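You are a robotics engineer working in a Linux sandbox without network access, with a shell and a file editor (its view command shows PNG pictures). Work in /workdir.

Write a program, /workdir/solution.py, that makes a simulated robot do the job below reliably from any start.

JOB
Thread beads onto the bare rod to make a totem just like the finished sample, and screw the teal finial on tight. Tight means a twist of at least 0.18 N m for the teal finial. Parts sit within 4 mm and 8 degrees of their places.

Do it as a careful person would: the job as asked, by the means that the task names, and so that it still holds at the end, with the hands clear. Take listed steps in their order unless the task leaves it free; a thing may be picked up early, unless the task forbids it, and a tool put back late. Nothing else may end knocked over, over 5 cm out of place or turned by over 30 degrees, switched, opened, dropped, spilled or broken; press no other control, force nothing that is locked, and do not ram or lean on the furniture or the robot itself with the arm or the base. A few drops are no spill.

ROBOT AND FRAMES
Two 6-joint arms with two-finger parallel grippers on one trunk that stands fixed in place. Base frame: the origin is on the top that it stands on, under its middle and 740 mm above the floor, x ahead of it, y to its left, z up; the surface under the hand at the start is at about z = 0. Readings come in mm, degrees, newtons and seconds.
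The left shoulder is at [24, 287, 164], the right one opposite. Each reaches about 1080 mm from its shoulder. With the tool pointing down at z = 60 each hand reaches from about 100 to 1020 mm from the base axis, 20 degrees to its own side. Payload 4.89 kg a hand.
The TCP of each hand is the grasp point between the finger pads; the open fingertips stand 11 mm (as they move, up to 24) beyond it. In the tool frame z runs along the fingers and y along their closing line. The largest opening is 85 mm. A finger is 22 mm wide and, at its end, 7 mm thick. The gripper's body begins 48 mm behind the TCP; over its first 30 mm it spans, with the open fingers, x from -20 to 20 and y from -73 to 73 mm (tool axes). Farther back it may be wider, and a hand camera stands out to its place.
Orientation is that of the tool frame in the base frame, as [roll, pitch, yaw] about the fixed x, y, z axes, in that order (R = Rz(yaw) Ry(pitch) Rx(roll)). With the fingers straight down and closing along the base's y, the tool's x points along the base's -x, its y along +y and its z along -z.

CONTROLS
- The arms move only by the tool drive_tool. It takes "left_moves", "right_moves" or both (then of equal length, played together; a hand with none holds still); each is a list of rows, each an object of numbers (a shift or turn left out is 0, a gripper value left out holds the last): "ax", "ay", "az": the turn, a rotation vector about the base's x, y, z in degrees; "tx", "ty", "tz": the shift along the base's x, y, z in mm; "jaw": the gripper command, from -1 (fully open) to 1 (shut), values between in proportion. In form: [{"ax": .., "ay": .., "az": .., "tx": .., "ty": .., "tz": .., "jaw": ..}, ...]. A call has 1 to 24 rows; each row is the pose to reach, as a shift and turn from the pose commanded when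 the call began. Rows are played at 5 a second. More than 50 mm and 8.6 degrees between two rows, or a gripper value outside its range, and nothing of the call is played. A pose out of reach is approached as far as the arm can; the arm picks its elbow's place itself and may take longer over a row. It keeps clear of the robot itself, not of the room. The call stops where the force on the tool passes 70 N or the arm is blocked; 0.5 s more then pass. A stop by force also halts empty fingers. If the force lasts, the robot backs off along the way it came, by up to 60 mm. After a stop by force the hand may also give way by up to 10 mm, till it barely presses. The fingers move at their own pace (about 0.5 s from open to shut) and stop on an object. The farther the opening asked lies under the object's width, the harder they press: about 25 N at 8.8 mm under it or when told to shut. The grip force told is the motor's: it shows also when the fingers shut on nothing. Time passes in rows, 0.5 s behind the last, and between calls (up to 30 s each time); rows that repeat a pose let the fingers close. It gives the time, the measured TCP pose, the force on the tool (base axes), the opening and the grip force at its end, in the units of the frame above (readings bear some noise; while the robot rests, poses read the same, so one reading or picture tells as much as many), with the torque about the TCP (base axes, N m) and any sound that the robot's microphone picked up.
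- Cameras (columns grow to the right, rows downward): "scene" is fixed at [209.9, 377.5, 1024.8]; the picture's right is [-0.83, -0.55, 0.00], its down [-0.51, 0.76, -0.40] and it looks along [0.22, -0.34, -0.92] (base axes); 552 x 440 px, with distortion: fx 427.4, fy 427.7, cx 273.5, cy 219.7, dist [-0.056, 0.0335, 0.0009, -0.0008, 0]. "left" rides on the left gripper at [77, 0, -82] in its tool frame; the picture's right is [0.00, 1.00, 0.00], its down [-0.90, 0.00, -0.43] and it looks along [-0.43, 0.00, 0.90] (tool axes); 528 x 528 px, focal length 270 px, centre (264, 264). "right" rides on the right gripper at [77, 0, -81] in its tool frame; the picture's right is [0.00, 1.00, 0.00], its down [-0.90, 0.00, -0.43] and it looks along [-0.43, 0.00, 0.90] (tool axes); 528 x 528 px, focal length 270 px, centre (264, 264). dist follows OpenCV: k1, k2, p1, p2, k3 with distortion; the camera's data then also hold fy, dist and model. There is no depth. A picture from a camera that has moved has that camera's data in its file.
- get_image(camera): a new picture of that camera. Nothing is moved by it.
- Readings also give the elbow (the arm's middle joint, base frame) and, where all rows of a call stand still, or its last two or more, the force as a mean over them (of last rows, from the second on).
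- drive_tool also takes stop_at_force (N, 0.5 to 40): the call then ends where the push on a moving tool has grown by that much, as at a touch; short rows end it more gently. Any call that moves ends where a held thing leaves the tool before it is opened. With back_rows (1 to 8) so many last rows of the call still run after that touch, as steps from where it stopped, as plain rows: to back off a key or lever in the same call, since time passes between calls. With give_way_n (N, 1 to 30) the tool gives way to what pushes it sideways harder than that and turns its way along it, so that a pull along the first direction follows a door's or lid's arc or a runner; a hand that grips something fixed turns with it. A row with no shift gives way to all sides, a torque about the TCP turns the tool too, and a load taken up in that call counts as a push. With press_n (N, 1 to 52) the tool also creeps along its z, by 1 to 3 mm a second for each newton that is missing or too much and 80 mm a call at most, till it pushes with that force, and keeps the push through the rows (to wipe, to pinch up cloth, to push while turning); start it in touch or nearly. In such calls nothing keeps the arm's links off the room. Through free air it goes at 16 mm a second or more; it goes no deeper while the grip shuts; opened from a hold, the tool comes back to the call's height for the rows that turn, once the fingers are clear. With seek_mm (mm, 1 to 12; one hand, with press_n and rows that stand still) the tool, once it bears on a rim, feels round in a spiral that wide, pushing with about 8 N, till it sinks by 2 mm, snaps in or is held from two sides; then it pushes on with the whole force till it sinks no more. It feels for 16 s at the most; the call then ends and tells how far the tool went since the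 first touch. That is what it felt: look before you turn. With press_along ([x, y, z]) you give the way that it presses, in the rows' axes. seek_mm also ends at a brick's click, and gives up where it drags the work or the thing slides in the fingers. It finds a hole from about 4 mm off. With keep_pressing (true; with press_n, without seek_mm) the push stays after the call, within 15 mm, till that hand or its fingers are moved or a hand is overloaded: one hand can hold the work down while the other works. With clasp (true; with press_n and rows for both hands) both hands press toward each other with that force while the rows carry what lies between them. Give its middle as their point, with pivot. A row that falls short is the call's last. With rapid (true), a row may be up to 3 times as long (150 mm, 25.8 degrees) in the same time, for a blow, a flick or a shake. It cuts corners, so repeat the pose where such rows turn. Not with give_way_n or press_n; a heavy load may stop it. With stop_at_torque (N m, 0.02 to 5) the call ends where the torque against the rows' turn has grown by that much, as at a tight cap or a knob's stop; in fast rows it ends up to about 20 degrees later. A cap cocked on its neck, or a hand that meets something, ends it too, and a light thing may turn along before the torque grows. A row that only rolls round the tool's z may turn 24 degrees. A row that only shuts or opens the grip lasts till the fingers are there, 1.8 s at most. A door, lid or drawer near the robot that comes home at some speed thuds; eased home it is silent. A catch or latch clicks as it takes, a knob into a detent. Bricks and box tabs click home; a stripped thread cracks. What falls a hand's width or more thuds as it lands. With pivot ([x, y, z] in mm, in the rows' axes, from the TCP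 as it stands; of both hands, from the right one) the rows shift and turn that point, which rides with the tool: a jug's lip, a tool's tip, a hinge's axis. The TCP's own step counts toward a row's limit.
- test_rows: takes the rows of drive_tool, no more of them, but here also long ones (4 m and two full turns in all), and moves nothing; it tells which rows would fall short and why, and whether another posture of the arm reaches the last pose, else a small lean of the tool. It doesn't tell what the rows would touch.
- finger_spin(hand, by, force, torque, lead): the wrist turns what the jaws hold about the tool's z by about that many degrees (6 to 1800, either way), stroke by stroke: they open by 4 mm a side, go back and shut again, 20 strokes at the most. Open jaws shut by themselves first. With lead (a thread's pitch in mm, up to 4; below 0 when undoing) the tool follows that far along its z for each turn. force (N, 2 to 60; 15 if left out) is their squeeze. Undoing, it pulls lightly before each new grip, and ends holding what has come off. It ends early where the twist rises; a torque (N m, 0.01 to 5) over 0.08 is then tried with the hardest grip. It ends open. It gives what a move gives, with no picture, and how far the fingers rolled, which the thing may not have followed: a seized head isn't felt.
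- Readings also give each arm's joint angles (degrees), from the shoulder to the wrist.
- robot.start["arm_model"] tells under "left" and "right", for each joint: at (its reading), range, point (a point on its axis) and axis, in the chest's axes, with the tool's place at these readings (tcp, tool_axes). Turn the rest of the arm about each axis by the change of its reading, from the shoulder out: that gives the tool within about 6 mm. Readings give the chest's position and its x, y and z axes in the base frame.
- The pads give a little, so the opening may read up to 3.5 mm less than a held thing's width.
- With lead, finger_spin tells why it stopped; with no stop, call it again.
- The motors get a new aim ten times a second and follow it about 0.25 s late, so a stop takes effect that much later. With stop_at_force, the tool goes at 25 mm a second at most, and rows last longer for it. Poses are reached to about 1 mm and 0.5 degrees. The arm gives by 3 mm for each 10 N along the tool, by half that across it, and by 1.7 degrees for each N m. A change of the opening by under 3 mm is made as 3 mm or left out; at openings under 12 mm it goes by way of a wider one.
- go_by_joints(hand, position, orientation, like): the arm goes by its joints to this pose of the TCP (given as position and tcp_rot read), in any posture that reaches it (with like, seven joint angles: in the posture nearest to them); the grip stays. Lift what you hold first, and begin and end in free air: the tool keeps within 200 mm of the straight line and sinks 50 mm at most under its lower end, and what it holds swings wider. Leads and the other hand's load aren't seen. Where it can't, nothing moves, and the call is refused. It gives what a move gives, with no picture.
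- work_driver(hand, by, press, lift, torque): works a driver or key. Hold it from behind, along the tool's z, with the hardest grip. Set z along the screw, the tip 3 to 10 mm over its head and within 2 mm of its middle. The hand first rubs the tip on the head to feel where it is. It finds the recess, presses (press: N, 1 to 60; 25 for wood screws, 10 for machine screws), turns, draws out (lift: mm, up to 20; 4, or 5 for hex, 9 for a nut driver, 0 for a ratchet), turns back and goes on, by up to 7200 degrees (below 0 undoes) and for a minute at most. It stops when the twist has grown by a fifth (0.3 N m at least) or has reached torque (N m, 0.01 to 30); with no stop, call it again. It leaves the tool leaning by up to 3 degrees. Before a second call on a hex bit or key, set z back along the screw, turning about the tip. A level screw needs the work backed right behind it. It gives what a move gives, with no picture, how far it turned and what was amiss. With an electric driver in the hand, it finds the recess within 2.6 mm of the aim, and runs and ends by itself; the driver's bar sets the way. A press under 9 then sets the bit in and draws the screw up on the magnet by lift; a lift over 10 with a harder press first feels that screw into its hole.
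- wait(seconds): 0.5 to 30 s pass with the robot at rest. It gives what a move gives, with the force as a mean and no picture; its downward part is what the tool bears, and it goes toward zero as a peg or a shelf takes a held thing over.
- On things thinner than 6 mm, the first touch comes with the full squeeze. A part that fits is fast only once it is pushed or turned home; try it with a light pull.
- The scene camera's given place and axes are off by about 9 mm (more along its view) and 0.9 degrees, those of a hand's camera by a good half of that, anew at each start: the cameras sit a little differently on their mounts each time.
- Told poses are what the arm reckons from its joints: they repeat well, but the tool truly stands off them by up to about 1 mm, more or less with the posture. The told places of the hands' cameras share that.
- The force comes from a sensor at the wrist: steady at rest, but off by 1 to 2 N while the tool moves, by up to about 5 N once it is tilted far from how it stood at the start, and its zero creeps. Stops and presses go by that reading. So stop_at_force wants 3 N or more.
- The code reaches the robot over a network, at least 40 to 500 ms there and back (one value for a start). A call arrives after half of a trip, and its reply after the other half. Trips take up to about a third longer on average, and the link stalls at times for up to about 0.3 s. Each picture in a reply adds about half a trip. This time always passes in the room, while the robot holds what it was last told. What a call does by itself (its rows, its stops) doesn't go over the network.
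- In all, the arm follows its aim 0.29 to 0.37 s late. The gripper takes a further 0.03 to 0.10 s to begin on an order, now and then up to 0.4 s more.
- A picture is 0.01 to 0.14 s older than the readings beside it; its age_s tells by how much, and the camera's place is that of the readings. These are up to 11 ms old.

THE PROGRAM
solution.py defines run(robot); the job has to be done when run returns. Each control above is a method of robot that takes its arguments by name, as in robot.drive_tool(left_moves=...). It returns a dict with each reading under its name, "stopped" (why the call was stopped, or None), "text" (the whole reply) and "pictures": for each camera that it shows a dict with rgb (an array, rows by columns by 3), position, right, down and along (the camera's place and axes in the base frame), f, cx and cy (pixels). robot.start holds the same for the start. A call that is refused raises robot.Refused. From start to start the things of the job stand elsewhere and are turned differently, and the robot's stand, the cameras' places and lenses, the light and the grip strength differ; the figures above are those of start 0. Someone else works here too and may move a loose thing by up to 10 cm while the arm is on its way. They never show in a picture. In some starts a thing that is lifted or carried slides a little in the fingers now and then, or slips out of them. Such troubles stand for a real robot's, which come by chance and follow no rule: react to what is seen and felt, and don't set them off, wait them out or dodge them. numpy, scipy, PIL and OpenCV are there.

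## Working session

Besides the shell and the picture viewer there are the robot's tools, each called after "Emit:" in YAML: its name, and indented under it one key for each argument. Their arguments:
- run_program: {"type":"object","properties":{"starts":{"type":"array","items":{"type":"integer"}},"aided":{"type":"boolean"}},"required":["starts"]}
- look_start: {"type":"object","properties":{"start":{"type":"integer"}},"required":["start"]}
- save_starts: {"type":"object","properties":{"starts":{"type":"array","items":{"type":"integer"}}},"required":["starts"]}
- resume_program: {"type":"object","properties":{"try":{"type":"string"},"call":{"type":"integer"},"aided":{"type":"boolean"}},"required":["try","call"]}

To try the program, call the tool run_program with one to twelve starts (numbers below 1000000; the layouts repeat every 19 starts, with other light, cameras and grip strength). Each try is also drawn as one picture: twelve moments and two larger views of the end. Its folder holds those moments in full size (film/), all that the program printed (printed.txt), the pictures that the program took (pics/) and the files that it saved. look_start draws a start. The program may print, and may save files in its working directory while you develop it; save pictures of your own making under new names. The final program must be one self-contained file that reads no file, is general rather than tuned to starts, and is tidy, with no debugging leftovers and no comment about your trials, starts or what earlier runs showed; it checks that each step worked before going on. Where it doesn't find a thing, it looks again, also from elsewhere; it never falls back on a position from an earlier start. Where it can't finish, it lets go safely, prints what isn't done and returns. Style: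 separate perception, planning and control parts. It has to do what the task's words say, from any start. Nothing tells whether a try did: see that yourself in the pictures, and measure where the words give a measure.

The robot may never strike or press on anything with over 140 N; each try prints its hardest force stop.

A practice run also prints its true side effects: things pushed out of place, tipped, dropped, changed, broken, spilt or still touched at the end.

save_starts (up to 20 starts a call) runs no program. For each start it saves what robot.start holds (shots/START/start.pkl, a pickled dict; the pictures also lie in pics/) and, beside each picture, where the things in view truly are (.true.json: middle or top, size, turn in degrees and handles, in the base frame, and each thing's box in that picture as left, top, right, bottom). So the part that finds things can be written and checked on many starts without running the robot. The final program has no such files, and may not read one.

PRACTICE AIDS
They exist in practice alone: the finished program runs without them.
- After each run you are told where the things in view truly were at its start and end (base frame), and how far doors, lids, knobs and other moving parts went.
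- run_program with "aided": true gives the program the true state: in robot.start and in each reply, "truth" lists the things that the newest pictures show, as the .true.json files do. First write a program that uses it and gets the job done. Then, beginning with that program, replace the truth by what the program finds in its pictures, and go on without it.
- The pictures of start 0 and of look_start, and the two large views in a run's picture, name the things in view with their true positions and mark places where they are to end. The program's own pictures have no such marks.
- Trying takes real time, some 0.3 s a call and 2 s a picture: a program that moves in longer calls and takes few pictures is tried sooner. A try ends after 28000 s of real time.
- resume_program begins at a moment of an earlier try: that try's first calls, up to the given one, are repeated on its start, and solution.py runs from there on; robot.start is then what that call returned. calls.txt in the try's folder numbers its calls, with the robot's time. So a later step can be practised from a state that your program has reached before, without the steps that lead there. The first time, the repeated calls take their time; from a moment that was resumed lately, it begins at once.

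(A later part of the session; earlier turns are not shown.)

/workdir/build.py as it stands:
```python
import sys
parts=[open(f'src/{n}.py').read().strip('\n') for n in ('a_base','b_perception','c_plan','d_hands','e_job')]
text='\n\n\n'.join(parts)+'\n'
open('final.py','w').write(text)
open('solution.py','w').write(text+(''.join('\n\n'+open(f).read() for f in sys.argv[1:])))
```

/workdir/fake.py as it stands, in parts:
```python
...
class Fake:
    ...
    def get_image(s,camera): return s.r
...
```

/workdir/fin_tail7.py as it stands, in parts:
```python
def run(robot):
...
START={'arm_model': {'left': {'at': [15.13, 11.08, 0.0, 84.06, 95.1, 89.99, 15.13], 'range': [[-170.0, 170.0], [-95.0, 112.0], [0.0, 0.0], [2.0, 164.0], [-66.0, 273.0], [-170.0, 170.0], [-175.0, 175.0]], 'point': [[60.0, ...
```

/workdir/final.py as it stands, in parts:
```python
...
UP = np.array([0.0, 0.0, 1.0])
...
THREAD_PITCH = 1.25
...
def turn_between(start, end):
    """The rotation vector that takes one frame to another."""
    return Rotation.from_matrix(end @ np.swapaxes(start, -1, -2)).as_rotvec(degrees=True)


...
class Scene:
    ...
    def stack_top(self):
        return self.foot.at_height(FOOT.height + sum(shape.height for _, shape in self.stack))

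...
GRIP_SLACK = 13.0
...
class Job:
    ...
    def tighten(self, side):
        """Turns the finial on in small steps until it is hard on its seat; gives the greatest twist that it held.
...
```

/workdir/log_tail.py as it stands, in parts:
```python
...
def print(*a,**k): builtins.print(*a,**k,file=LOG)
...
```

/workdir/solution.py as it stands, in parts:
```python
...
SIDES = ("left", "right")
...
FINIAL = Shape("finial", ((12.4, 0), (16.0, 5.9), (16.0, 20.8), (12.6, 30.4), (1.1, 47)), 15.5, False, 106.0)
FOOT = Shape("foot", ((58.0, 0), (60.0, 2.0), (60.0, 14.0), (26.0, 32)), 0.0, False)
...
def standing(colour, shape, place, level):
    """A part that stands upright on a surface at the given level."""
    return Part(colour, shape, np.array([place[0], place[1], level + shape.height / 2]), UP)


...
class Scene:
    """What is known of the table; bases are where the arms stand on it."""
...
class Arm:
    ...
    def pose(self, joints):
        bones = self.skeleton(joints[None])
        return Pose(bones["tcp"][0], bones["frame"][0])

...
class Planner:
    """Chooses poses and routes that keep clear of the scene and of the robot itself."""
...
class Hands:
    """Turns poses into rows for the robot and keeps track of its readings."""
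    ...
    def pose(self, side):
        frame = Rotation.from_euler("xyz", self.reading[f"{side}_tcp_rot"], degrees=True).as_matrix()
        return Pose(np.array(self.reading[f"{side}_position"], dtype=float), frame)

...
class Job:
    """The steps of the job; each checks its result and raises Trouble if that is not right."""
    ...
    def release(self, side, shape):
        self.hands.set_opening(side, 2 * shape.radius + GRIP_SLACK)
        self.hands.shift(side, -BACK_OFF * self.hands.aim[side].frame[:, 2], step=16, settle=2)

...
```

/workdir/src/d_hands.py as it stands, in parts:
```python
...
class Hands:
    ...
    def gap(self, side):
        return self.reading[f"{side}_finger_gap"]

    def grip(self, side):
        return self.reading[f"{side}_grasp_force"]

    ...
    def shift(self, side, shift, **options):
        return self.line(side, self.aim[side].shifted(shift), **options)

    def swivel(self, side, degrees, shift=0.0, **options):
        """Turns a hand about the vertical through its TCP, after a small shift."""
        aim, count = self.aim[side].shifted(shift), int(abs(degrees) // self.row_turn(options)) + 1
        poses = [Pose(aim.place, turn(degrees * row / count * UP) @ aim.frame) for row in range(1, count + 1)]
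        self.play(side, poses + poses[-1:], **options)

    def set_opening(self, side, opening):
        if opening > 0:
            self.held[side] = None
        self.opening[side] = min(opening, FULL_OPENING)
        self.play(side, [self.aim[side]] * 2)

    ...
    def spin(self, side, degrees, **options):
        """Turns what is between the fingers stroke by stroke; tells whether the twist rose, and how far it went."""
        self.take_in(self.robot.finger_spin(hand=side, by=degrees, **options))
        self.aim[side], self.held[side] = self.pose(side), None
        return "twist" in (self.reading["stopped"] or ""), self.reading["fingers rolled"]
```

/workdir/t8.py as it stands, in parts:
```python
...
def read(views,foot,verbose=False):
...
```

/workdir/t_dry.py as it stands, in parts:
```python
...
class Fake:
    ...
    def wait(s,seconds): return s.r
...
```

View /workdir/runs/033_start5022/film.png

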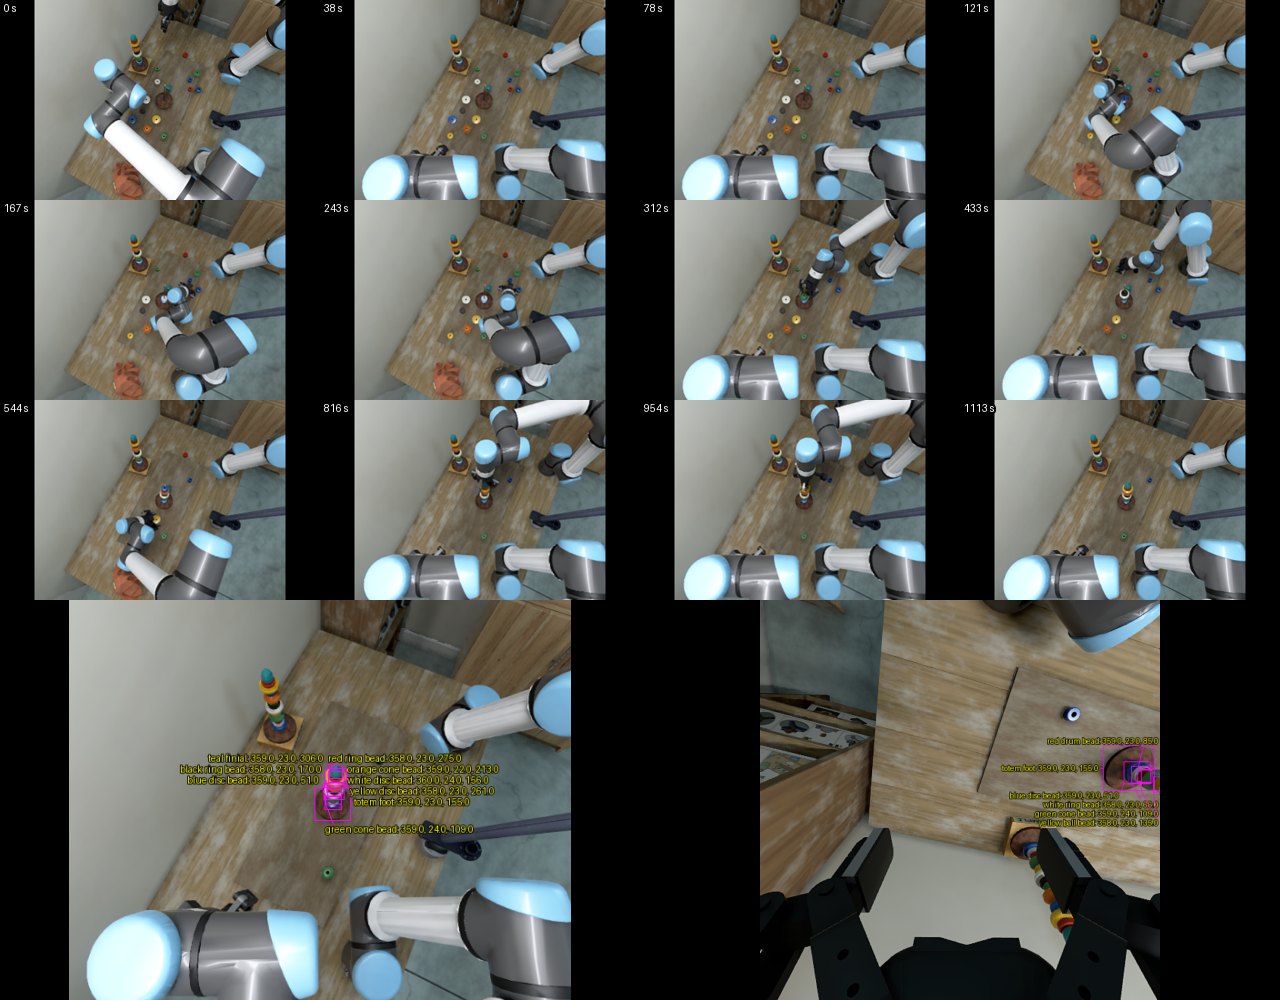

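```bash
cd /workdir && grep -n finger_spin runs/033_start5022/calls.txt; cat fin_tail7.py; cat fin_tail8.py; sed -n 1,60p src/e_job.py; grep -n "def wrench" -B2 -A22 src/d_hands.py; grep -n "def swivel" -A22 src/d_hands.py; grep -n "def squeeze" -A22 src/d_hands.py;  grep -n "def spin" -A22 src/d_hands.py
```

```text
316:316 712.7 s finger_spin
317:317 764.0 s finger_spin
318:318 816.0 s finger_spin
319:319 837.5 s finger_spin
def run(robot):
    job=Job.__new__(Job); job.robot=robot; H=job.hands=Hands(robot); job.scene=Scene([])
    h=min(SIDES,key=lambda s:H.pose(s).place[2]); H.opening[h]=45
    import pickle
    job.planner=Planner(START,job.scene,H.joints)
    job.scene.foot=standing('brown',FOOT,H.pose(h).place,12+239.0)
    _t=Hands.wrench
    def wrench(s,side):
        r=_t(s,side); print('%.2f'%r[2]+('(%.0f,%.0f)'%tuple(r[:2]) if np.hypot(*r[:2])>2.5 else ''),end=' '); return r
    Hands.wrench=wrench
    print('->',job.tighten(h),H.pose(h).place); job.release(h,FINIAL)
START={'arm_model': {'left': {'at': [15.13, 11.08, 0.0, 84.06, 95.1, 89.99, 15.13], 'range': [[-170.0, 170.0], [-95.0, 112.0], [0.0, 0.0], [2.0, 164.0], [-66.0, 273.0], [-170.0, 170.0], [-175.0, 175.0]], 'point': [[60.0, 420.0, 0.0], [24.0, 286.8, 0.0], [24.0, 286.8, 0.0], [137.0, 391.9, 417.1], [513.9, 290.0, 382.0], [480.8, 167.4, 382.0], [577.2, 141.4, 282.0]], 'axis': [[0.0, 0.0, -1.0], [0.261, 0.9653, 0.0], [0.0, 0.0, 0.0], [0.261, 0.9653, 0.0], [-0.261, -0.9653, 0.0], [0.9653, -0.261, -0.0006], [0.0006, -0.0001, 1.0]], 'slides': [False, False, False, False, False, False, False], 'tcp': [577.2, 141.4, 139.9], 'tool_axes': [[-1.0, -0.0001, 0.0006], [-0.0001, 1.0, 0.0001], [-0.0006, 0.0001, -1.0]]}, 'right': {'at': [4.52, -5.13, 0.0, 95.95, 90.85, 90.01, 4.52], 'range': [[-170.0, 170.0], [-95.0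, 112.0], [0.0, 0.0], [2.0, 164.0], [-66.0, 273.0], [-170.0, 170.0], [-175.0, 175.0]], 'point': [[60.0, -420.0, 0.0], [49.1, -282.4, 0.0], [49.1, -282.4, 0.0], [21.6, -416.0, 423.3], [412.3, -385.1, 417.7], [402.3, -258.5, 417.7], [502.0, -250.7, 317.8]], 'axis': [[0.0, 0.0, 1.0], [-0.0787, 0.9969, 0.0], [0.0, 0.0, 0.0], [-0.0787, 0.9969, 0.0], [0.0787, -0.9969, 0.0], [-0.9969, -0.0787, -0.0005], [0.0005, -0.0001, -1.0]], 'slides': [False, False, False, False, False, False, False], 'tcp': [502.1, -250.7, 175.7], 'tool_axes': [[-1.0, 0.0001, -0.0005], [0.0001, 1.0, -0.0001], [0.0005, -0.0001, -1.0]]}}, 'chest position': [0.1, -0.0, 163.9]}
def run(robot):
    job=Job.__new__(Job); job.robot=robot; H=job.hands=Hands(robot); job.scene=Scene([])
    h=min(SIDES,key=lambda s:H.pose(s).place[2]); H.opening[h]=45
    import pickle
    job.planner=Planner(START,job.scene,H.joints)
    job.scene.foot=standing('brown',FOOT,H.pose(h).place,12+239.0)
    _t=Hands.wrench
    def wrench(s,side):
        r=_t(s,side); print('%.2f'%r[2]+('(%.0f,%.0f)'%tuple(r[:2]) if np.hypot(*r[:2])>2.5 else ''),end=' '); return r
    Hands.wrench=wrench
    print(job.tighten(h)); [(H.set_opening(h,45),H.swivel(h,115),H.set_opening(h,0),H.swivel(h,-115,rapid=True),H.wrench(h)) for _ in range(5)]; job.release(h,FINIAL)
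START={'arm_model': {'left': {'at': [15.13, 11.08, 0.0, 84.06, 95.1, 89.99, 15.13], 'range': [[-170.0, 170.0], [-95.0, 112.0], [0.0, 0.0], [2.0, 164.0], [-66.0, 273.0], [-170.0, 170.0], [-175.0, 175.0]], 'point': [[60.0, 420.0, 0.0], [24.0, 286.8, 0.0], [24.0, 286.8, 0.0], [137.0, 391.9, 417.1], [513.9, 290.0, 382.0], [480.8, 167.4, 382.0], [577.2, 141.4, 282.0]], 'axis': [[0.0, 0.0, -1.0], [0.261, 0.9653, 0.0], [0.0, 0.0, 0.0], [0.261, 0.9653, 0.0], [-0.261, -0.9653, 0.0], [0.9653, -0.261, -0.0006], [0.0006, -0.0001, 1.0]], 'slides': [False, False, False, False, False, False, False], 'tcp': [577.2, 141.4, 139.9], 'tool_axes': [[-1.0, -0.0001, 0.0006], [-0.0001, 1.0, 0.0001], [-0.0006, 0.0001, -1.0]]}, 'right': {'at': [4.52, -5.13, 0.0, 95.95, 90.85, 90.01, 4.52], 'range': [[-170.0, 170.0], [-95.0, 112.0], [0.0, 0.0], [2.0, 164.0], [-66.0, 273.0], [-170.0, 170.0], [-175.0, 175.0]], 'point': [[60.0, -420.0, 0.0], [49.1, -282.4, 0.0], [49.1, -282.4, 0.0], [21.6, -416.0, 423.3], [412.3, -385.1, 417.7], [402.3, -258.5, 417.7], [502.0, -250.7, 317.8]], 'axis': [[0.0, 0.0, 1.0], [-0.0787, 0.9969, 0.0], [0.0, 0.0, 0.0], [-0.0787, 0.9969, 0.0], [0.0787, -0.9969, 0.0], [-0.9969, -0.0787, -0.0005], [0.0005, -0.0001, -1.0]], 'slides': [False, False, False, False, False, False, False], 'tcp': [502.1, -250.7, 175.7], 'tool_axes': [[-1.0, 0.0001, -0.0005], [0.0001, 1.0, -0.0001], [0.0005, -0.0001, -1.0]]}}, 'chest position': [0.1, -0.0, 163.9]}
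class Job:
    """The steps of the job; each checks its result and raises Trouble if that is not right."""
    TRIES = 6
    TIGHT = 0.18
    YIELD = 0.15  # how far the tightening hand follows a sideways push, in mm for each newton
    TIGHTENING_HEIGHTS = (33.0, 33.0, 37.5)  # of the TCP over the stack; the pads' tips pass on the most

    def __init__(self, robot):
        self.robot = robot
        self.failures = Trouble, robot.Refused
        self.hands = Hands(robot)
        self.scene = Scene([np.array(robot.start["arm_model"][side]["point"][0]) for side in SIDES])
        self.planner = Planner(robot.start, self.scene, self.hands.joints)
        self.calibrations = {}
        self.finds = []
        self.pattern = ()
        self.surveys = 0
        self.working = None
        self.finial_travel = 0.0
        self.finial_tight = False

    def do(self):
        self.get_ready()
        self.persist(self.read_sample)
        for kind in self.pattern[:-1]:
            self.persist(self.thread_bead, kind)
        self.persist(self.screw_on_finial)
        self.persist(self.check_totem)
        self.park()

    def persist(self, step, *arguments):
        """Repeats a step that fails, each time with empty hands and after a new look at the table."""
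        for attempt in range(self.TRIES):
            try:
                if attempt or not self.surveys:
                    self.clear_hands()
                    self.survey()
                return step(*arguments)
            except self.failures as trouble:
                print(f"Trouble: {trouble}.")
        raise Trouble("a step failed again and again")

    def undone(self):
        if not self.pattern:
            return "the sample was not read, and no bead is threaded"
        beads = [f"{colour} {shape.name}" for colour, shape in self.pattern[len(self.scene.stack):-1]]
        if beads:
            return f"the finial is not on, and these beads are not threaded: {', '.join(beads)}"
        return "the totem was not confirmed to match the sample" if self.finial_tight else "the finial is not tight"

    def give_up(self):
        """Empties and parks the hands; a part that finds no free spot is set down under its parked hand."""
        for step in (self.clear_hands, self.park):
            with suppress(*self.failures):
                step()
        for side, held in self.hands.held.items():
            if held is not None:
                with suppress(*self.failures):
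                    self.lower(side, 0.0)
                    self.release(side, held.shape)
35-        return self.reading[f"{side}_grasp_force"]
36-
37:    def wrench(self, side):
38-        """The force along x and y and the torque about z at the wrist, as a mean over a few readings."""
39-        readings = [self.robot.wait(seconds=0.5) for _ in range(3)]
40-        return np.mean([[*one[f"{side}_ft_force"][:2], one[f"{side}_wrist_torque"][2]] for one in readings], axis=0)
41-
42-    def load(self, side):
43-        """The held part, in the base frame."""
44-        return self.held[side].carried_by(self.pose(side))
45-
46-    def holds(self, side, shape):
47-        return -5.0 < self.gap(side) - 2 * shape.radius < 3.5
48-
49-    def row_turn(self, options):
50-        return self.ROW_TURN * (3 if "rapid" in options else 1)
51-
52-    def rows(self, side, poses, options):
53-        """Rows for as many of the poses as one call can take."""
54-        aim, rows, before = self.aim[side], [], np.zeros(3)
55-        for pose in poses[:self.ROWS_PER_CALL]:
56-            rotation = turn_between(aim.frame, pose.frame)
57-            if rows and np.linalg.norm(rotation - before) > self.row_turn(options) + 0.8:
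58-                break
59-            values = np.concatenate([pose.place - aim.place, rotation, [1 - 2 * self.opening[side] / FULL_OPENING]])
102:    def swivel(self, side, degrees, shift=0.0, **options):
103-        """Turns a hand about the vertical through its TCP, after a small shift."""
104-        aim, count = self.aim[side].shifted(shift), int(abs(degrees) // self.row_turn(options)) + 1
105-        poses = [Pose(aim.place, turn(degrees * row / count * UP) @ aim.frame) for row in range(1, count + 1)]
106-        self.play(side, poses + poses[-1:], **options)
107-
108-    def set_opening(self, side, opening):
109-        if opening > 0:
110-            self.held[side] = None
111-        self.opening[side] = min(opening, FULL_OPENING)
112-        self.play(side, [self.aim[side]] * 2)
113-
114-    def squeeze(self, side, force):
115-        """Shuts the fingers on something; if they press harder than a force, grips anew with about that force."""
116-        self.set_opening(side, 0)
117-        width, share = self.gap(side), force / max(self.grip(side), 1.0)
118-        if share < 0.9:
119-            self.set_opening(side, width + GRIP_SLACK)
120-            self.set_opening(side, max(width - 1 - share * self.FULL_SQUEEZE, 0))
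121-
122-    def press_down(self, side, force, **options):
123-        if not self.play(side, [self.aim[side]] * 3, press_n=force, press_along=[0, 0, -1], **options):
124-            self.aim[side] = self.aim[side].shifted(-self.GIVE * self.reading[f"{side}_ft_force"][2] * UP)
114:    def squeeze(self, side, force):
115-        """Shuts the fingers on something; if they press harder than a force, grips anew with about that force."""
116-        self.set_opening(side, 0)
117-        width, share = self.gap(side), force / max(self.grip(side), 1.0)
118-        if share < 0.9:
119-            self.set_opening(side, width + GRIP_SLACK)
120-            self.set_opening(side, max(width - 1 - share * self.FULL_SQUEEZE, 0))
121-
122-    def press_down(self, side, force, **options):
123-        if not self.play(side, [self.aim[side]] * 3, press_n=force, press_along=[0, 0, -1], **options):
124-            self.aim[side] = self.aim[side].shifted(-self.GIVE * self.reading[f"{side}_ft_force"][2] * UP)
125-
126-    def spin(self, side, degrees, **options):
127-        """Turns what is between the fingers stroke by stroke; tells whether the twist rose, and how far it went."""
128-        self.take_in(self.robot.finger_spin(hand=side, by=degrees, **options))
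129-        self.aim[side], self.held[side] = self.pose(side), None
130-        return "twist" in (self.reading["stopped"] or ""), self.reading["fingers rolled"]
126:    def spin(self, side, degrees, **options):
127-        """Turns what is between the fingers stroke by stroke; tells whether the twist rose, and how far it went."""
128-        self.take_in(self.robot.finger_spin(hand=side, by=degrees, **options))
129-        self.aim[side], self.held[side] = self.pose(side), None
130-        return "twist" in (self.reading["stopped"] or ""), self.reading["fingers rolled"]
```

```bash
cd /workdir && cp solution.py clean_033.py && python - <<'E'
s=open('fin_tail7.py').read()
start=s[s.index('START={'):]
open('fin_tail9.py','w').write('''def run(robot):
    job=Job.__new__(Job); job.robot=robot; H=job.hands=Hands(robot); job.scene=Scene([])
    h=min(SIDES,key=lambda s:H.pose(s).place[2]); H.opening[h]=45
    print(robot.start['text'])
    job.planner=Planner(START,job.scene,H.joints)
    job.scene.foot=standing('brown',FOOT,H.pose(h).place,12+239.0)
    job.release(h,FINIAL)
'''+start)
E
python build.py fin_tail9.py; sed -n 305,330p runs/033_start5022/calls.txt
```

```text
305 652.1 s get_image
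306 653.2 s drive_tool
307 655.7 s drive_tool
308 657.0 s drive_tool
309 658.2 s drive_tool
310 659.3 s drive_tool
311 663.2 s drive_tool
312 663.3 s get_image
313 666.8 s drive_tool
314 668.7 s drive_tool
315 669.8 s wait
316 712.7 s finger_spin
317 764.0 s finger_spin
318 816.0 s finger_spin
319 837.5 s finger_spin
320 838.9 s drive_tool
321 839.8 s drive_tool
322 842.4 s drive_tool
323 843.5 s wait
324 844.6 s wait
325 845.7 s wait
326 846.8 s wait
327 848.0 s wait
328 849.1 s wait
329 850.4 s drive_tool
330 851.5 s drive_tool
```

Emit:
resume_program:
  try: "033_start5022"
  call: 319

```text
start 5022: the program ran to its end; ended at 841 s after 2 calls; force stops 0; side effects: none; picture: runs/034_start5022/film.png
truly, at the start (base frame, mm): totem foot middle [375.0, 25.0, 155.0], turned -90.0 degrees; blue disc bead middle [507.0, 232.0, 20.0], turned -141.0 degrees; white ring bead middle [476.0, -80.0, 19.0], turned 22.0 degrees; red drum bead middle [248.0, -126.0, 24.0], turned 115.0 degrees; green cone bead middle [249.0, -258.0, 24.0], turned 77.0 degrees; yellow ball bead middle [465.0, 329.0, 26.0], turned -173.0 degrees; white disc bead middle [487.0, 72.0, 20.0], turned 140.0 degrees; black ring bead middle [475.0, 150.0, 19.0], turned -90.0 degrees; green drum bead middle [520.0, -167.0, 24.0], turned -133.0 degrees; orange cone bead middle [392.0, 243.0, 24.0], turned 89.0 degrees; blue ball bead middle [191.0, -151.0, 14.0], turned 102.0 degrees; yellow disc bead middle [364.0, 163.0, 20.0], turned 123.0 degrees; red ring bead middle [385.0, -375.0, 7.0], turned -2.0 degrees; teal finial middle [383.0, -75.0, 26.0], turned -98.0 degrees; bead board middle [375.0, 25.0, 6.0], turned -90.0 degrees; finished sample totem middle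 [646.0, -143.0, 177.0], turned -81.0 degrees
truly, at the end (base frame, mm): totem foot middle [375.0, 25.0, 155.0], turned -90.0 degrees; blue disc bead middle [375.0, 25.0, 51.0], turned -172.0 degrees; white ring bead middle [374.0, 24.0, 66.0], turned -29.0 degrees; green cone bead middle [375.0, 25.0, 109.0], turned -94.0 degrees; yellow ball bead middle [374.0, 24.0, 135.0], turned 147.0 degrees; white disc bead middle [375.0, 26.0, 156.0], turned 129.0 degrees; black ring bead middle [374.0, 25.0, 171.0], turned -110.0 degrees; green drum bead middle [375.0, 24.0, 190.0], turned -84.0 degrees; orange cone bead middle [375.0, 24.0, 214.0], turned 72.0 degrees; yellow disc bead middle [374.0, 24.0, 261.0], turned 112.0 degrees; red ring bead middle [374.0, 24.0, 276.0], turned 177.0 degrees; teal finial middle [375.0, 25.0, 306.0], turned -114.0 degrees; bead board middle [375.0, 25.0, 6.0], turned -90.0 degrees; green ball bead middle [275.0, 240.0, 26.0], turned -90.0 degrees; blue drum bead middle [275.0, -190.0, 24.0], turned -90.0 degrees; finished sample totem middle [646.0, -143.0, 177.0], turned -81.0 degrees
time_s: 837.5
left_position: [379.6, 429.7, 470.2]
left_tcp_rot: [179.7, 0.1, 165.3]
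left_ft_force: [-0.2, 0.2, -0.8]
left_mean force: [0.0, 0.06, -0.71]
left_wrist_torque: [-0.03, -0.07, -0.01]
left_finger_gap: 44.8
left_grasp_force: 0.0
left_joint angles: [-26.4, -23.5, 0.0, 89.7, 66.5, 90.1, -41.1]
left_elbow: [-89.0, 337.9, 553.9]
right_position: [375.1, 24.6, 310.2]
right_tcp_rot: [179.5, -0.3, -109.3]
right_ft_force: [0.2, 1.1, -1.3]
right_mean force: [0.14, 0.99, -1.32]
right_wrist_torque: [-0.14, 0.05, -0.02]
right_finger_gap: 49.2
right_grasp_force: 0.0
right_joint angles: [40.3, 5.3, 0.0, 89.7, 94.5, 89.7, -30.4]
right_elbow: [84.8, -389.1, 587.0]
chest position: [-0.0, -0.0, 164.2]
chest axes: [[1.0, 0.0, 0.0], [0.0, 1.0, 0.0], [0.0, 0.0, 1.0]]
fingers rolled: 16.0
strokes: 2
stopped: the twist at the wrist rose to the torque asked for
```

```bash
cd /workdir && python - <<'E'
s=open('fin_tail7.py').read()
start=s[s.index('START={'):]
open('fin_tail10.py','w').write('''def run(robot):
    job=Job.__new__(Job); job.robot=robot; H=job.hands=Hands(robot); job.scene=Scene([])
    h=min(SIDES,key=lambda s:H.pose(s).place[2]); H.opening[h]=45
    job.planner=Planner(START,job.scene,H.joints)
    p0=H.pose(h).place.copy()
    job.scene.foot=standing('brown',FOOT,H.pose(h).place,12+239.0)
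    _t=Hands.wrench
    def wrench(s,side):
        r=_t(s,side); d=s.pose(side).place-p0
        print('%.2f(%.0f,%.0f,%.0f|%.0f,%.0f,%.1f)'%(r[2],r[0],r[1],s.reading[side+'_ft_force'][2],d[0],d[1],s.pose(side).place[2]-s.aim[side].place[2]),end=' '); return r
    Hands.wrench=wrench
    _q=Hands.squeeze
    def squeeze(s,side,f):
        _q(s,side,f); print('\\nGRIP %.1f gap %.1f'%(s.grip(side),s.gap(side)))
    Hands.squeeze=squeeze
    print('->',job.tighten(h),H.pose(h).place); job.release(h,FINIAL)
'''+start)
E
python build.py fin_tail10.py
```

```text
(no output)
```

Emit:
resume_program:
  try: "033_start5022"
  call: 319

```text
start 5022: the program ran to its end; ended at 992 s after 131 calls; force stops 0; side effects: none; picture: runs/035_start5022/film.png
truly, at the start (base frame, mm): totem foot middle [375.0, 25.0, 155.0], turned -90.0 degrees; blue disc bead middle [507.0, 232.0, 20.0], turned -141.0 degrees; white ring bead middle [476.0, -80.0, 19.0], turned 22.0 degrees; red drum bead middle [248.0, -126.0, 24.0], turned 115.0 degrees; green cone bead middle [249.0, -258.0, 24.0], turned 77.0 degrees; yellow ball bead middle [465.0, 329.0, 26.0], turned -173.0 degrees; white disc bead middle [487.0, 72.0, 20.0], turned 140.0 degrees; black ring bead middle [475.0, 150.0, 19.0], turned -90.0 degrees; green drum bead middle [520.0, -167.0, 24.0], turned -133.0 degrees; orange cone bead middle [392.0, 243.0, 24.0], turned 89.0 degrees; blue ball bead middle [191.0, -151.0, 14.0], turned 102.0 degrees; yellow disc bead middle [364.0, 163.0, 20.0], turned 123.0 degrees; red ring bead middle [385.0, -375.0, 7.0], turned -2.0 degrees; teal finial middle [383.0, -75.0, 26.0], turned -98.0 degrees; bead board middle [375.0, 25.0, 6.0], turned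 -90.0 degrees; finished sample totem middle [646.0, -143.0, 177.0], turned -81.0 degrees
truly, at the end (base frame, mm): totem foot middle [375.0, 23.0, 155.0], turned -93.0 degrees; blue disc bead middle [375.0, 23.0, 51.0], turned -175.0 degrees; white ring bead middle [375.0, 23.0, 66.0], turned -33.0 degrees; red drum bead middle [375.0, 23.0, 85.0], turned 38.0 degrees; green cone bead middle [375.0, 24.0, 109.0], turned -100.0 degrees; yellow ball bead middle [375.0, 22.0, 135.0], turned 140.0 degrees; white disc bead middle [376.0, 24.0, 156.0], turned 122.0 degrees; black ring bead middle [374.0, 23.0, 170.0], turned -117.0 degrees; green drum bead middle [375.0, 22.0, 189.0], turned -92.0 degrees; orange cone bead middle [375.0, 22.0, 213.0], turned 64.0 degrees; yellow disc bead middle [375.0, 23.0, 261.0], turned 104.0 degrees; red ring bead middle [375.0, 23.0, 275.0], turned 169.0 degrees; teal finial middle [375.0, 23.0, 306.0], turned 152.0 degrees; bead board middle [375.0, 25.0, 6.0], turned -90.0 degrees; blue drum bead middle [275.0, -190.0, 24.0], turned -90.0 degrees; green ball bead middle [275.0, 240.0, 26.0], turned -90.0 degrees
0.03(-0,1,-2|0,-0,-0.2) 0.02(-0,1,-2|0,-0,-0.2) 
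GRIP 20.1 gap 32.5
0.08(0,1,-2|0,0,0.2) 0.10(-1,1,-2|0,0,0.2) 0.11(-0,1,-1|0,0,0.2) 0.11(0,1,-2|0,0,0.2) 0.12(-0,1,-2|0,0,0.1) 0.13(-0,0,-1|0,-0,0.1) 0.11(-0,1,-1|0,-0,0.1) 0.11(0,1,-2|0,-0,0.1) 0.11(-0,1,-2|0,-0,0.1) 0.14(-0,1,-2|0,-0,0.1) 0.16(-1,1,-1|0,-0,0.0) 0.16(-1,3,-1|0,-0,0.0) 0.16(-1,1,-1|0,-0,0.0) 0.17(1,1,-1|-0,-0,0.0) 0.19(-0,1,-2|-0,-0,0.0) 0.18(-3,-1,-1|-0,-1,-0.1) 0.16(-0,0,-1|-0,-1,-0.1) 0.13(-3,3,-2|-1,-1,-0.2) 0.10(2,2,-2|-1,-0,-0.3) 0.14(-1,1,-1|-1,-0,-0.3) 0.14(-2,3,-2|-1,-0,-0.3) 0.19(-1,1,-2|-1,-0,-0.3) 0.17(-0,1,-1|-1,-0,-0.4) 0.18(-1,1,-2|-1,0,-0.4) -0.01(0,1,-2|-0,-1,-0.4) -0.01(0,1,-2|-0,-1,-0.4) 
GRIP 21.4 gap 32.8
0.16(2,-3,-2|1,-1,0.1) 0.23(-1,0,-2|-0,-2,0.0) 0.31(0,1,-2|-0,-2,0.0) -> 0.32 [375.  23. 316.]
```

```bash
cd /workdir && f=$(ls shots/*/pics/*scene.true.json 2>/dev/null | head -1); [ -z "$f" ] && f=$(find shots -name "*.true.json" | head -1); echo $f; head -c 700 $f; echo; grep -n "FOOT\b *=\|FINIAL *=\|THREAD_\w* *=\|GRIP_SLACK *=" -A1 src/a_base.py; sed -n 1,36p src/d_hands.py; sed -n 58,102p src/d_hands.py; grep -n "def release" -A16 src/e_job.py; grep -n "def check_totem" -A28 src/e_job.py
```

```text
shots/0/pics/000_scene.true.json
{"time_s": 0.0, "things": [{"name": "totem foot", "centre": [334.0, 23.0, 155.0], "size": [120.0, 120.0, 286.0], "yaw": -89.0, "tilt": 0, "foot_top_z": [12.0, 298.0], "box": [288, 190, 337, 266]}, {"name": "blue disc bead", "centre": [469.0, -1.0, 20.0], "size": [57.0, 54.0, 15.0], "yaw": 29.0, "tilt": 0, "foot_top_z": [12.0, 27.0], "box": [261, 196, 283, 218]}, {"name": "white ring bead", "centre": [449.0, -105.0, 19.0], "size": [40.0, 38.0, 14.0], "yaw": -53.0, "tilt": 0, "foot_top_z": [12.0, 26.0], "box": [293, 174, 308, 189]}, {"name": "red drum bead", "centre": [160.0, -65.0, 17.0], "size":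 [31.0, 29.0, 24.0], "yaw": -24.0, "tilt": 32, "foot_top_z": [-3.0, 37.0], "box": [383, 245, 398, 
53:FINIAL = Shape("finial", ((12.4, 0), (16.0, 5.9), (16.0, 20.8), (12.6, 30.4), (1.1, 47)), 15.5, False, 106.0)
54:FOOT = Shape("foot", ((58.0, 0), (60.0, 2.0), (60.0, 14.0), (26.0, 32)), 0.0, False)
55-BEAD_SHAPES = (DISC, RING, DRUM, BALL, CONE)
--
58:THREAD_PITCH = 1.25
59:THREAD_LENGTH = 7.5
60-BOARD_SIZE = np.array([320.0, 740.0, 12.0])
# =====================================================================================
# Control: moving the hands, and the steps of the job
# =====================================================================================


class Hands:
    """Turns poses into rows for the robot and keeps track of its readings."""
    ROWS_PER_CALL = 24
    ROW_SHIFT = 44.0
    ROW_TURN = 7.7
    GIVE = 0.3  # how far the arm stays behind its aim for each newton that it presses with
    FULL_SQUEEZE = 8.8  # how far under a part's width the opening has to be for the hardest grip

    def __init__(self, robot):
        self.robot = robot
        self.joints = {}
        self.opening = dict.fromkeys(SIDES, FULL_OPENING)
        self.held = dict.fromkeys(SIDES)
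        self.take_in(robot.start)
        self.aim = {side: self.pose(side) for side in SIDES}

    def take_in(self, reading):
        self.reading = reading
        for side in SIDES:
            self.joints[side] = np.array(reading[f"{side}_joint angles"])[Arm.MOVING]

    def pose(self, side):
        frame = Rotation.from_euler("xyz", self.reading[f"{side}_tcp_rot"], degrees=True).as_matrix()
        return Pose(np.array(self.reading[f"{side}_position"], dtype=float), frame)

    def gap(self, side):
        return self.reading[f"{side}_finger_gap"]

    def grip(self, side):
        return self.reading[f"{side}_grasp_force"]

                break
            values = np.concatenate([pose.place - aim.place, rotation, [1 - 2 * self.opening[side] / FULL_OPENING]])
            rows.append(dict(zip(("tx", "ty", "tz", "ax", "ay", "az", "jaw"), map(float, values))))
            before = rotation
        return rows

    def play(self, side, poses, **options):
        """Moves through closely spaced poses; tells whether a touch that was asked for ended the move."""
        while poses:
            rows = self.rows(side, poses, options)
            self.take_in(self.robot.drive_tool(**{f"{side}_moves": rows}, **options))
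            goal, poses = poses[len(rows) - 1], poses[len(rows):]
            pose, stopped = self.pose(side), self.reading["stopped"]
            short = (np.linalg.norm(pose.place - goal.place) > 5
                     or np.linalg.norm(turn_between(pose.frame, goal.frame)) > 3)
            self.aim[side] = pose if stopped or short or "press_n" in options else goal
            if self.held[side] is not None:
                self.check_hold(side, stopped)
            if stopped and options:
                return True
            if stopped or (short and "press_n" not in options):
                raise Trouble(f"the {side} hand fell short: {stopped or 'it did not reach the pose'}")
        return False

    def check_hold(self, side, stopped):
        held = self.held[side]
        if stopped:
            self.take_in(self.robot.wait(seconds=0.5))
        if self.gap(side) < 1.4 * held.shape.radius:
            self.held[side] = None
            raise Trouble(f"the {held.name} has left the {side} hand")

    def line(self, side, goal, step=ROW_SHIFT, settle=0, **options):
        """Moves straight to a pose and stays there for some rows."""
        start = self.aim[side]
        shift, rotation = goal.place - start.place, turn_between(start.frame, goal.frame)
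        count = int(np.ceil(max(np.linalg.norm(shift) / step, np.linalg.norm(rotation) / self.ROW_TURN, 1)))
        poses = [Pose(start.place + share * shift, turn(share * rotation) @ start.frame)
                 for share in np.arange(1, count + 1) / count]
        return self.play(side, poses + [goal] * settle, **options)

    def shift(self, side, shift, **options):
        return self.line(side, self.aim[side].shifted(shift), **options)

    def swivel(self, side, degrees, shift=0.0, **options):
267:    def release(self, side, shape):
268-        self.hands.set_opening(side, 2 * shape.radius + GRIP_SLACK)
269-        self.hands.shift(side, -BACK_OFF * self.hands.aim[side].frame[:, 2], step=16, settle=2)
270-
271-    def put_down(self, side):
272-        """Sets the held part down on a free spot."""
273-        self.carry(side, self.planner.ways_to_let_go, HOVER, "a free spot")
274-        height = self.lower(side, BOARD_SIZE[2])
275-        if height is None or height > 9:
276-            self.hands.shift(side, HOVER * UP, step=15)
277-            raise Trouble("the board was not felt at its height")
278-        part = come_to_rest(self.hands.load(side), self.scene.board)
279-        self.release(side, part.shape)
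280-        seen = seen_again(part, self.snap(side))
281-        self.scene.loose.append(seen or part)
282-        if seen is None:
283-            raise Trouble(f"the {part.name} is not where it was put")
168:    def check_totem(self):
169-        views = []
170-        if not any(self.pattern in self.readings_of(self.scene.foot, views) for _ in range(2)):
171-            raise Trouble("the totem does not look like the sample")
172-
173-    # ---- picking up and putting down
174-
175-    def lying_about(self, kind):
176-        return next((part for part in self.scene.loose if part.kind == kind), None)
177-
178-    def fetch(self, kind):
179-        """Gets a part into a hand, held so that it can go onto the rod, and tells which hand."""
180-        for _ in range(4):
181-            part = self.lying_about(kind)
182-            if part is None:
183-                raise Trouble(f"the {kind[0]} {kind[1].name} is not to be seen")
184-            with suppress(NoRoute):
185-                return self.pick(part, self.planner.threading_grasps(part))
186-            self.make_way(part)
187-        raise Trouble(f"the {part.name} cannot be gripped for the rod")
188-
189-    def make_way(self, part):
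190-        """Moves a part to a free spot or, if it is hemmed in, a neighbour that the totem needs too."""
191-        movable = [other for other in self.scene.loose
192-                   if other.kind in self.pattern and np.linalg.norm(other.centre - part.centre) < 110]
193-        for other in sorted(movable, key=lambda other: np.linalg.norm(other.centre - part.centre)):
194-            try:
195-                side = self.pick(other, self.planner.shifting_grasps(other))
196-            except NoRoute:
```

```bash
cd /workdir && python - <<'E'
s=open('fin_tail7.py').read()
start=s[s.index('START={'):]
open('exp_head.py','w').write(start+'''
def setup(robot):
    job=Job.__new__(Job); job.robot=robot; H=job.hands=Hands(robot); job.scene=Scene([])
    h=min(SIDES,key=lambda s:H.pose(s).place[2]); H.opening[h]=45
    job.planner=Planner(START,job.scene,H.joints)
    job.scene.foot=standing('brown',FOOT,H.pose(h).place,12+239.0)
    robot.get_image(camera='scene')
    return job,H,h
def state(reply):
    t=reply['truth']; t=t['things'] if isinstance(t,dict) else t
    d={x['name']:x for x in t}
    f,n=d['totem foot'],d.get('teal finial',{'yaw':np.nan,'centre':[np.nan]*3})
    return dict(fy=f['yaw'],fc=np.array(f['centre'][:2]),tilt=f['tilt'],ny=n['yaw'],nc=np.array(n['centre']))
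def wrap(a): return (a+180)%360-180
''')
open('exp1.py','w').write(open('exp_head.py').read()+'''
def run(robot):
    job,H,h=setup(robot)
    robot.get_image(camera=h)
    s0=state(robot.wait(seconds=0.5))
    _t=Hands.wrench
    def wrench(s,side):
        r=_t(s,side); t=state(robot.wait(seconds=0.5))
        print('%.2f(%.0f|f%.0f n%.0f t%d)'%(r[2],np.hypot(r[0],r[1]-1),wrap(s0['fy']-t['fy']),wrap(s0['ny']-t['ny']-s0['fy']+t['fy']),t['tilt']),end=' '); return r
    Hands.wrench=wrench
    _q=Hands.squeeze
    def squeeze(s,side,f):
        _q(s,side,f); print('\\nGRIP %.1f gap %.1f'%(s.grip(side),s.gap(side)))
    Hands.squeeze=squeeze
    print('->',job.tighten(h),H.pose(h).place); job.release(h,FINIAL)
''')
E
python build.py exp1.py
```

```text
(no output)
```

Emit:
resume_program:
  try: "033_start5022"
  call: 319
  aided: true

```text
start 5022: the program ran to its end; ended at 1023 s after 160 calls; force stops 0; side effects: none; picture: runs/036_start5022/film.png
truly, at the start (base frame, mm): totem foot middle [375.0, 25.0, 155.0], turned -90.0 degrees; blue disc bead middle [507.0, 232.0, 20.0], turned -141.0 degrees; white ring bead middle [476.0, -80.0, 19.0], turned 22.0 degrees; red drum bead middle [248.0, -126.0, 24.0], turned 115.0 degrees; green cone bead middle [249.0, -258.0, 24.0], turned 77.0 degrees; yellow ball bead middle [465.0, 329.0, 26.0], turned -173.0 degrees; white disc bead middle [487.0, 72.0, 20.0], turned 140.0 degrees; black ring bead middle [475.0, 150.0, 19.0], turned -90.0 degrees; green drum bead middle [520.0, -167.0, 24.0], turned -133.0 degrees; orange cone bead middle [392.0, 243.0, 24.0], turned 89.0 degrees; blue ball bead middle [191.0, -151.0, 14.0], turned 102.0 degrees; yellow disc bead middle [364.0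, 163.0, 20.0], turned 123.0 degrees; red ring bead middle [385.0, -375.0, 7.0], turned -2.0 degrees; teal finial middle [383.0, -75.0, 26.0], turned -98.0 degrees; bead board middle [375.0, 25.0, 6.0], turned -90.0 degrees; finished sample totem middle [646.0, -143.0, 177.0], turned -81.0 degrees
truly, at the end (base frame, mm): totem foot middle [375.0, 25.0, 155.0], turned -92.0 degrees; blue disc bead middle [375.0, 25.0, 51.0], turned -174.0 degrees; white ring bead middle [374.0, 24.0, 66.0], turned -31.0 degrees; red drum bead middle [375.0, 25.0, 85.0], turned 40.0 degrees; green cone bead middle [375.0, 25.0, 109.0], turned -98.0 degrees; yellow ball bead middle [374.0, 24.0, 135.0], turned 142.0 degrees; white disc bead middle [375.0, 25.0, 156.0], turned 124.0 degrees; black ring bead middle [374.0, 25.0, 170.0], turned -116.0 degrees; green drum bead middle [375.0, 24.0, 189.0], turned -90.0 degrees; orange cone bead middle [375.0, 24.0, 213.0], turned 66.0 degrees; yellow disc bead middle [374.0, 24.0, 261.0], turned 106.0 degrees; red ring bead middle [374.0, 24.0, 275.0], turned 171.0 degrees; teal finial middle [375.0, 25.0, 306.0], turned 154.0 degrees; bead board middle [375.0, 25.0, 6.0], turned -90.0 degrees; green ball bead middle [275.0, 240.0, 26.0], turned -90.0 degrees; blue drum bead middle [275.0, -190.0, 24.0], turned -90.0 degrees
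0.00(0|f0 n0 t0) 0.00(0|f0 n0 t0) 
GRIP 20.6 gap 32.5
0.12(0|f0 n4 t0) 0.12(1|f0 n9 t0) 0.12(1|f0 n14 t0) 0.12(1|f0 n20 t0) 0.13(0|f0 n24 t0) 0.13(1|f0 n29 t0) 0.13(1|f0 n34 t0) 0.15(0|f0 n39 t0) 0.17(1|f0 n44 t0) 0.15(1|f1 n48 t0) 0.13(1|f1 n53 t0) 0.13(1|f1 n58 t0) 0.16(1|f1 n63 t0) 0.15(0|f1 n68 t0) 0.19(0|f1 n73 t0) 0.19(0|f1 n77 t0) 0.15(0|f1 n79 t0) 0.17(0|f1 n79 t0) 0.16(1|f1 n79 t0) 0.14(1|f1 n80 t0) 0.11(1|f1 n80 t0) 0.14(0|f1 n80 t0) 0.19(2|f1 n83 t0) 0.19(1|f1 n86 t0) 0.00(1|f1 n86 t0) 0.00(0|f1 n86 t0) 
GRIP 21.2 gap 32.5
0.16(1|f2 n90 t0) 0.30(0|f2 n90 t0) -> 0.2966666666666667 [375.2  24.9 316. ]
```

```bash
cd /workdir && cat > exp_body.py <<'E'
def variant_A(job,side,log):
    hands, best = job.hands, 0.0
    for attempt, height in enumerate(job.TIGHTENING_HEIGHTS):
        hands.set_opening(side, 2 * FINIAL.radius + GRIP_SLACK)
        unwound = job.planner.arms[side].pose(hands.joints[side] * [1, 1, 1, 1, 1, 0])
        hands.shift(side, (job.scene.stack_top[2] + height - hands.aim[side].place[2]) * UP)
        hands.swivel(side, turn_between(hands.aim[side].frame, unwound.frame)[2] + 90)
        zero, push = (hands.wrench(side) + hands.wrench(side)) / 2, (0.0, 0.0)
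        hands.squeeze(side, 30.0)
        log('G')
        if attempt:
            hands.swivel(side, -115.0, rapid=True)
            log('R')
        for _ in range(12 if attempt else 24):
            hands.swivel(side, -5.0, job.YIELD * np.append(push, 0))
            *push, twist = hands.wrench(side) - zero
            best = max(best, abs(twist))
            if best > 1.45 * job.TIGHT:
                return best
            if hands.pose(side).place[2] > hands.aim[side].place[2] + 3.8:
                break
    return best

def trials(robot,variants):
    job,H,h=setup(robot)
    robot.get_image(camera=h)
    rng=np.random.default_rng(SEED)
    ref=state(robot.wait(seconds=0.5))
    for i,v in enumerate(variants):
        if i:
            H.set_opening(h,2*FINIAL.radius+GRIP_SLACK)
            t=state(robot.wait(seconds=1.5))
            goal=np.append(t['nc'][:2]+rng.normal(0,0.3,2),z0)
            H.shift(h,goal-H.aim[h].place,settle=2)
            H.spin(h,-float(rng.uniform(300,400)),force=60,lead=-THREAD_PITCH)
            for _ in range(3):
                if H.spin(h,720,force=20,torque=1.2*job.TIGHT,lead=THREAD_PITCH)[0]: break
        else: z0=H.pose(h).place[2]
        s0=state(robot.wait(seconds=0.5)); t0=H.reading['time_s']; out=[]
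        def log(tag):
            t=state(H.reading)
            out.append('%s:f%.0f,n%.0f'%(tag,wrap(s0['fy']-t['fy']),wrap(ref['ny']-t['ny']-ref['fy']+t['fy'])))
        best=globals()['variant_'+v](job,h,log)
        H.set_opening(h,2*FINIAL.radius+GRIP_SLACK); log('E'); t=state(H.reading)
        print(v,'%.2f'%best,' '.join(out),'shift %.0f'%np.linalg.norm(t['fc']-s0['fc']),'%.0fs'%(H.reading['time_s']-t0),flush=True)
    job.release(h,FINIAL)
E
cat > mkexp.py <<'E'
import sys,subprocess
open('exp.py','w').write(open('exp_head.py').read()+open('exp_body.py').read()+f'''
SEED={sys.argv[2] if len(sys.argv)>2 else 0}
def run(robot):
    trials(robot,{sys.argv[1]!r})
''')
subprocess.run(['python','build.py','exp.py'])
E
python mkexp.py AAAAAAAAAAAA
```

```text
(no output)
```

Emit:
resume_program:
  try: "033_start5022"
  call: 319
  aided: true

```text
start 5022: the program crashed; ended at 1020 s after 158 calls; force stops 0; side effects: totem finial is still touched; picture: runs/037_start5022/film.png
truly, at the start (base frame, mm): totem foot middle [375.0, 25.0, 155.0], turned -90.0 degrees; blue disc bead middle [507.0, 232.0, 20.0], turned -141.0 degrees; white ring bead middle [476.0, -80.0, 19.0], turned 22.0 degrees; red drum bead middle [248.0, -126.0, 24.0], turned 115.0 degrees; green cone bead middle [249.0, -258.0, 24.0], turned 77.0 degrees; yellow ball bead middle [465.0, 329.0, 26.0], turned -173.0 degrees; white disc bead middle [487.0, 72.0, 20.0], turned 140.0 degrees; black ring bead middle [475.0, 150.0, 19.0], turned -90.0 degrees; green drum bead middle [520.0, -167.0, 24.0], turned -133.0 degrees; orange cone bead middle [392.0, 243.0, 24.0], turned 89.0 degrees; blue ball bead middle [191.0, -151.0, 14.0], turned 102.0 degrees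; yellow disc bead middle [364.0, 163.0, 20.0], turned 123.0 degrees; red ring bead middle [385.0, -375.0, 7.0], turned -2.0 degrees; teal finial middle [383.0, -75.0, 26.0], turned -98.0 degrees; bead board middle [375.0, 25.0, 6.0], turned -90.0 degrees; finished sample totem middle [646.0, -143.0, 177.0], turned -81.0 degrees
truly, at the end (base frame, mm): totem foot middle [356.0, 27.0, 156.0], turned -117.0 degrees; blue disc bead middle [358.0, 26.0, 53.0], turned 161.0 degrees; white ring bead middle [357.0, 26.0, 67.0], turned -56.0 degrees; red drum bead middle [357.0, 27.0, 86.0], turned 15.0 degrees; green cone bead middle [357.0, 27.0, 110.0], turned -123.0 degrees; yellow ball bead middle [356.0, 27.0, 136.0], turned 117.0 degrees; white disc bead middle [357.0, 28.0, 157.0], turned 99.0 degrees; black ring bead middle [355.0, 28.0, 171.0], turned -141.0 degrees; green drum bead middle [355.0, 27.0, 190.0], turned -115.0 degrees; orange cone bead middle [355.0, 27.0, 214.0], turned 41.0 degrees; yellow disc bead middle [354.0, 28.0, 262.0], turned 80.0 degrees; red ring bead middle [354.0, 28.0, 276.0], turned 146.0 degrees; teal finial middle [354.0, 29.0, 307.0], turned 129.0 degrees; bead board middle [375.0, 25.0, 6.0], turned -90.0 degrees; blue drum bead middle [275.0, -190.0, 24.0], turned -90.0 degrees; green ball bead middle [275.0, 240.0, 26.0], turned -90.0 degrees
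Traceback (most recent call last):
  File "solution.py", line 1936, in run
    trials(robot,'AAAAAAAAAAAA')
    ~~~~~~^^^^^^^^^^^^^^^^^^^^^^
  File "solution.py", line 1929, in trials
    best=globals()['variant_'+v](job,h,log)
  File "solution.py", line 1901, in variant_A
    hands.swivel(side, -5.0, job.YIELD * np.append(push, 0))
    ~~~~~~~~~~~~^^^^^^^^^^^^^^^^^^^^^^^^^^^^^^^^^^^^^^^^^^^^
  File "solution.py", line 1410, in swivel
    self.play(side, poses + poses[-1:], **options)
    ~~~~~~~~~^^^^^^^^^^^^^^^^^^^^^^^^^^^^^^^^^^^^^
  File "solution.py", line 1383, in play
    raise Trouble(f"the {side} hand fell short: {stopped or 'it did not reach the pose'}")
<run_path>.Trouble: the right hand fell short: stopped in row 2 (right hand): the held thing left the tool; the commanded pose is now the measured one
```

```bash
cd /workdir && python - <<'E'
s=open('exp_body.py').read()
s=s.replace("""            best = max(best, abs(twist))
            if best > 1.45""","""            best = max(best, abs(twist))
            if attempt and VERBOSE:
                t=state(hands.reading); p=hands.pose(side)
                print('  tw %.2f'%twist,'F tool',(p.frame.T@np.append(push,hands.reading[side+'_ft_force'][2])).round(1),'fin in tool',(p.frame.T@(t['nc']-p.place)).round(0),'foot',t['fc'],t['fy'],'tilt',t['tilt'],'gap',hands.gap(side),'T',hands.reading[side+'_wrist_torque'])
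            if best > 1.45""")
s=s.replace("        best=globals()['variant_'+v](job,h,log)\n","""        try: best=globals()['variant_'+v](job,h,log)
        except Trouble as e: best=-1; out.append('LEFT')
""")
s="VERBOSE=True\n"+s
open('exp_body.py','w').write(s)
E
python mkexp.py AAAAAA
```

```text
(no output)
```

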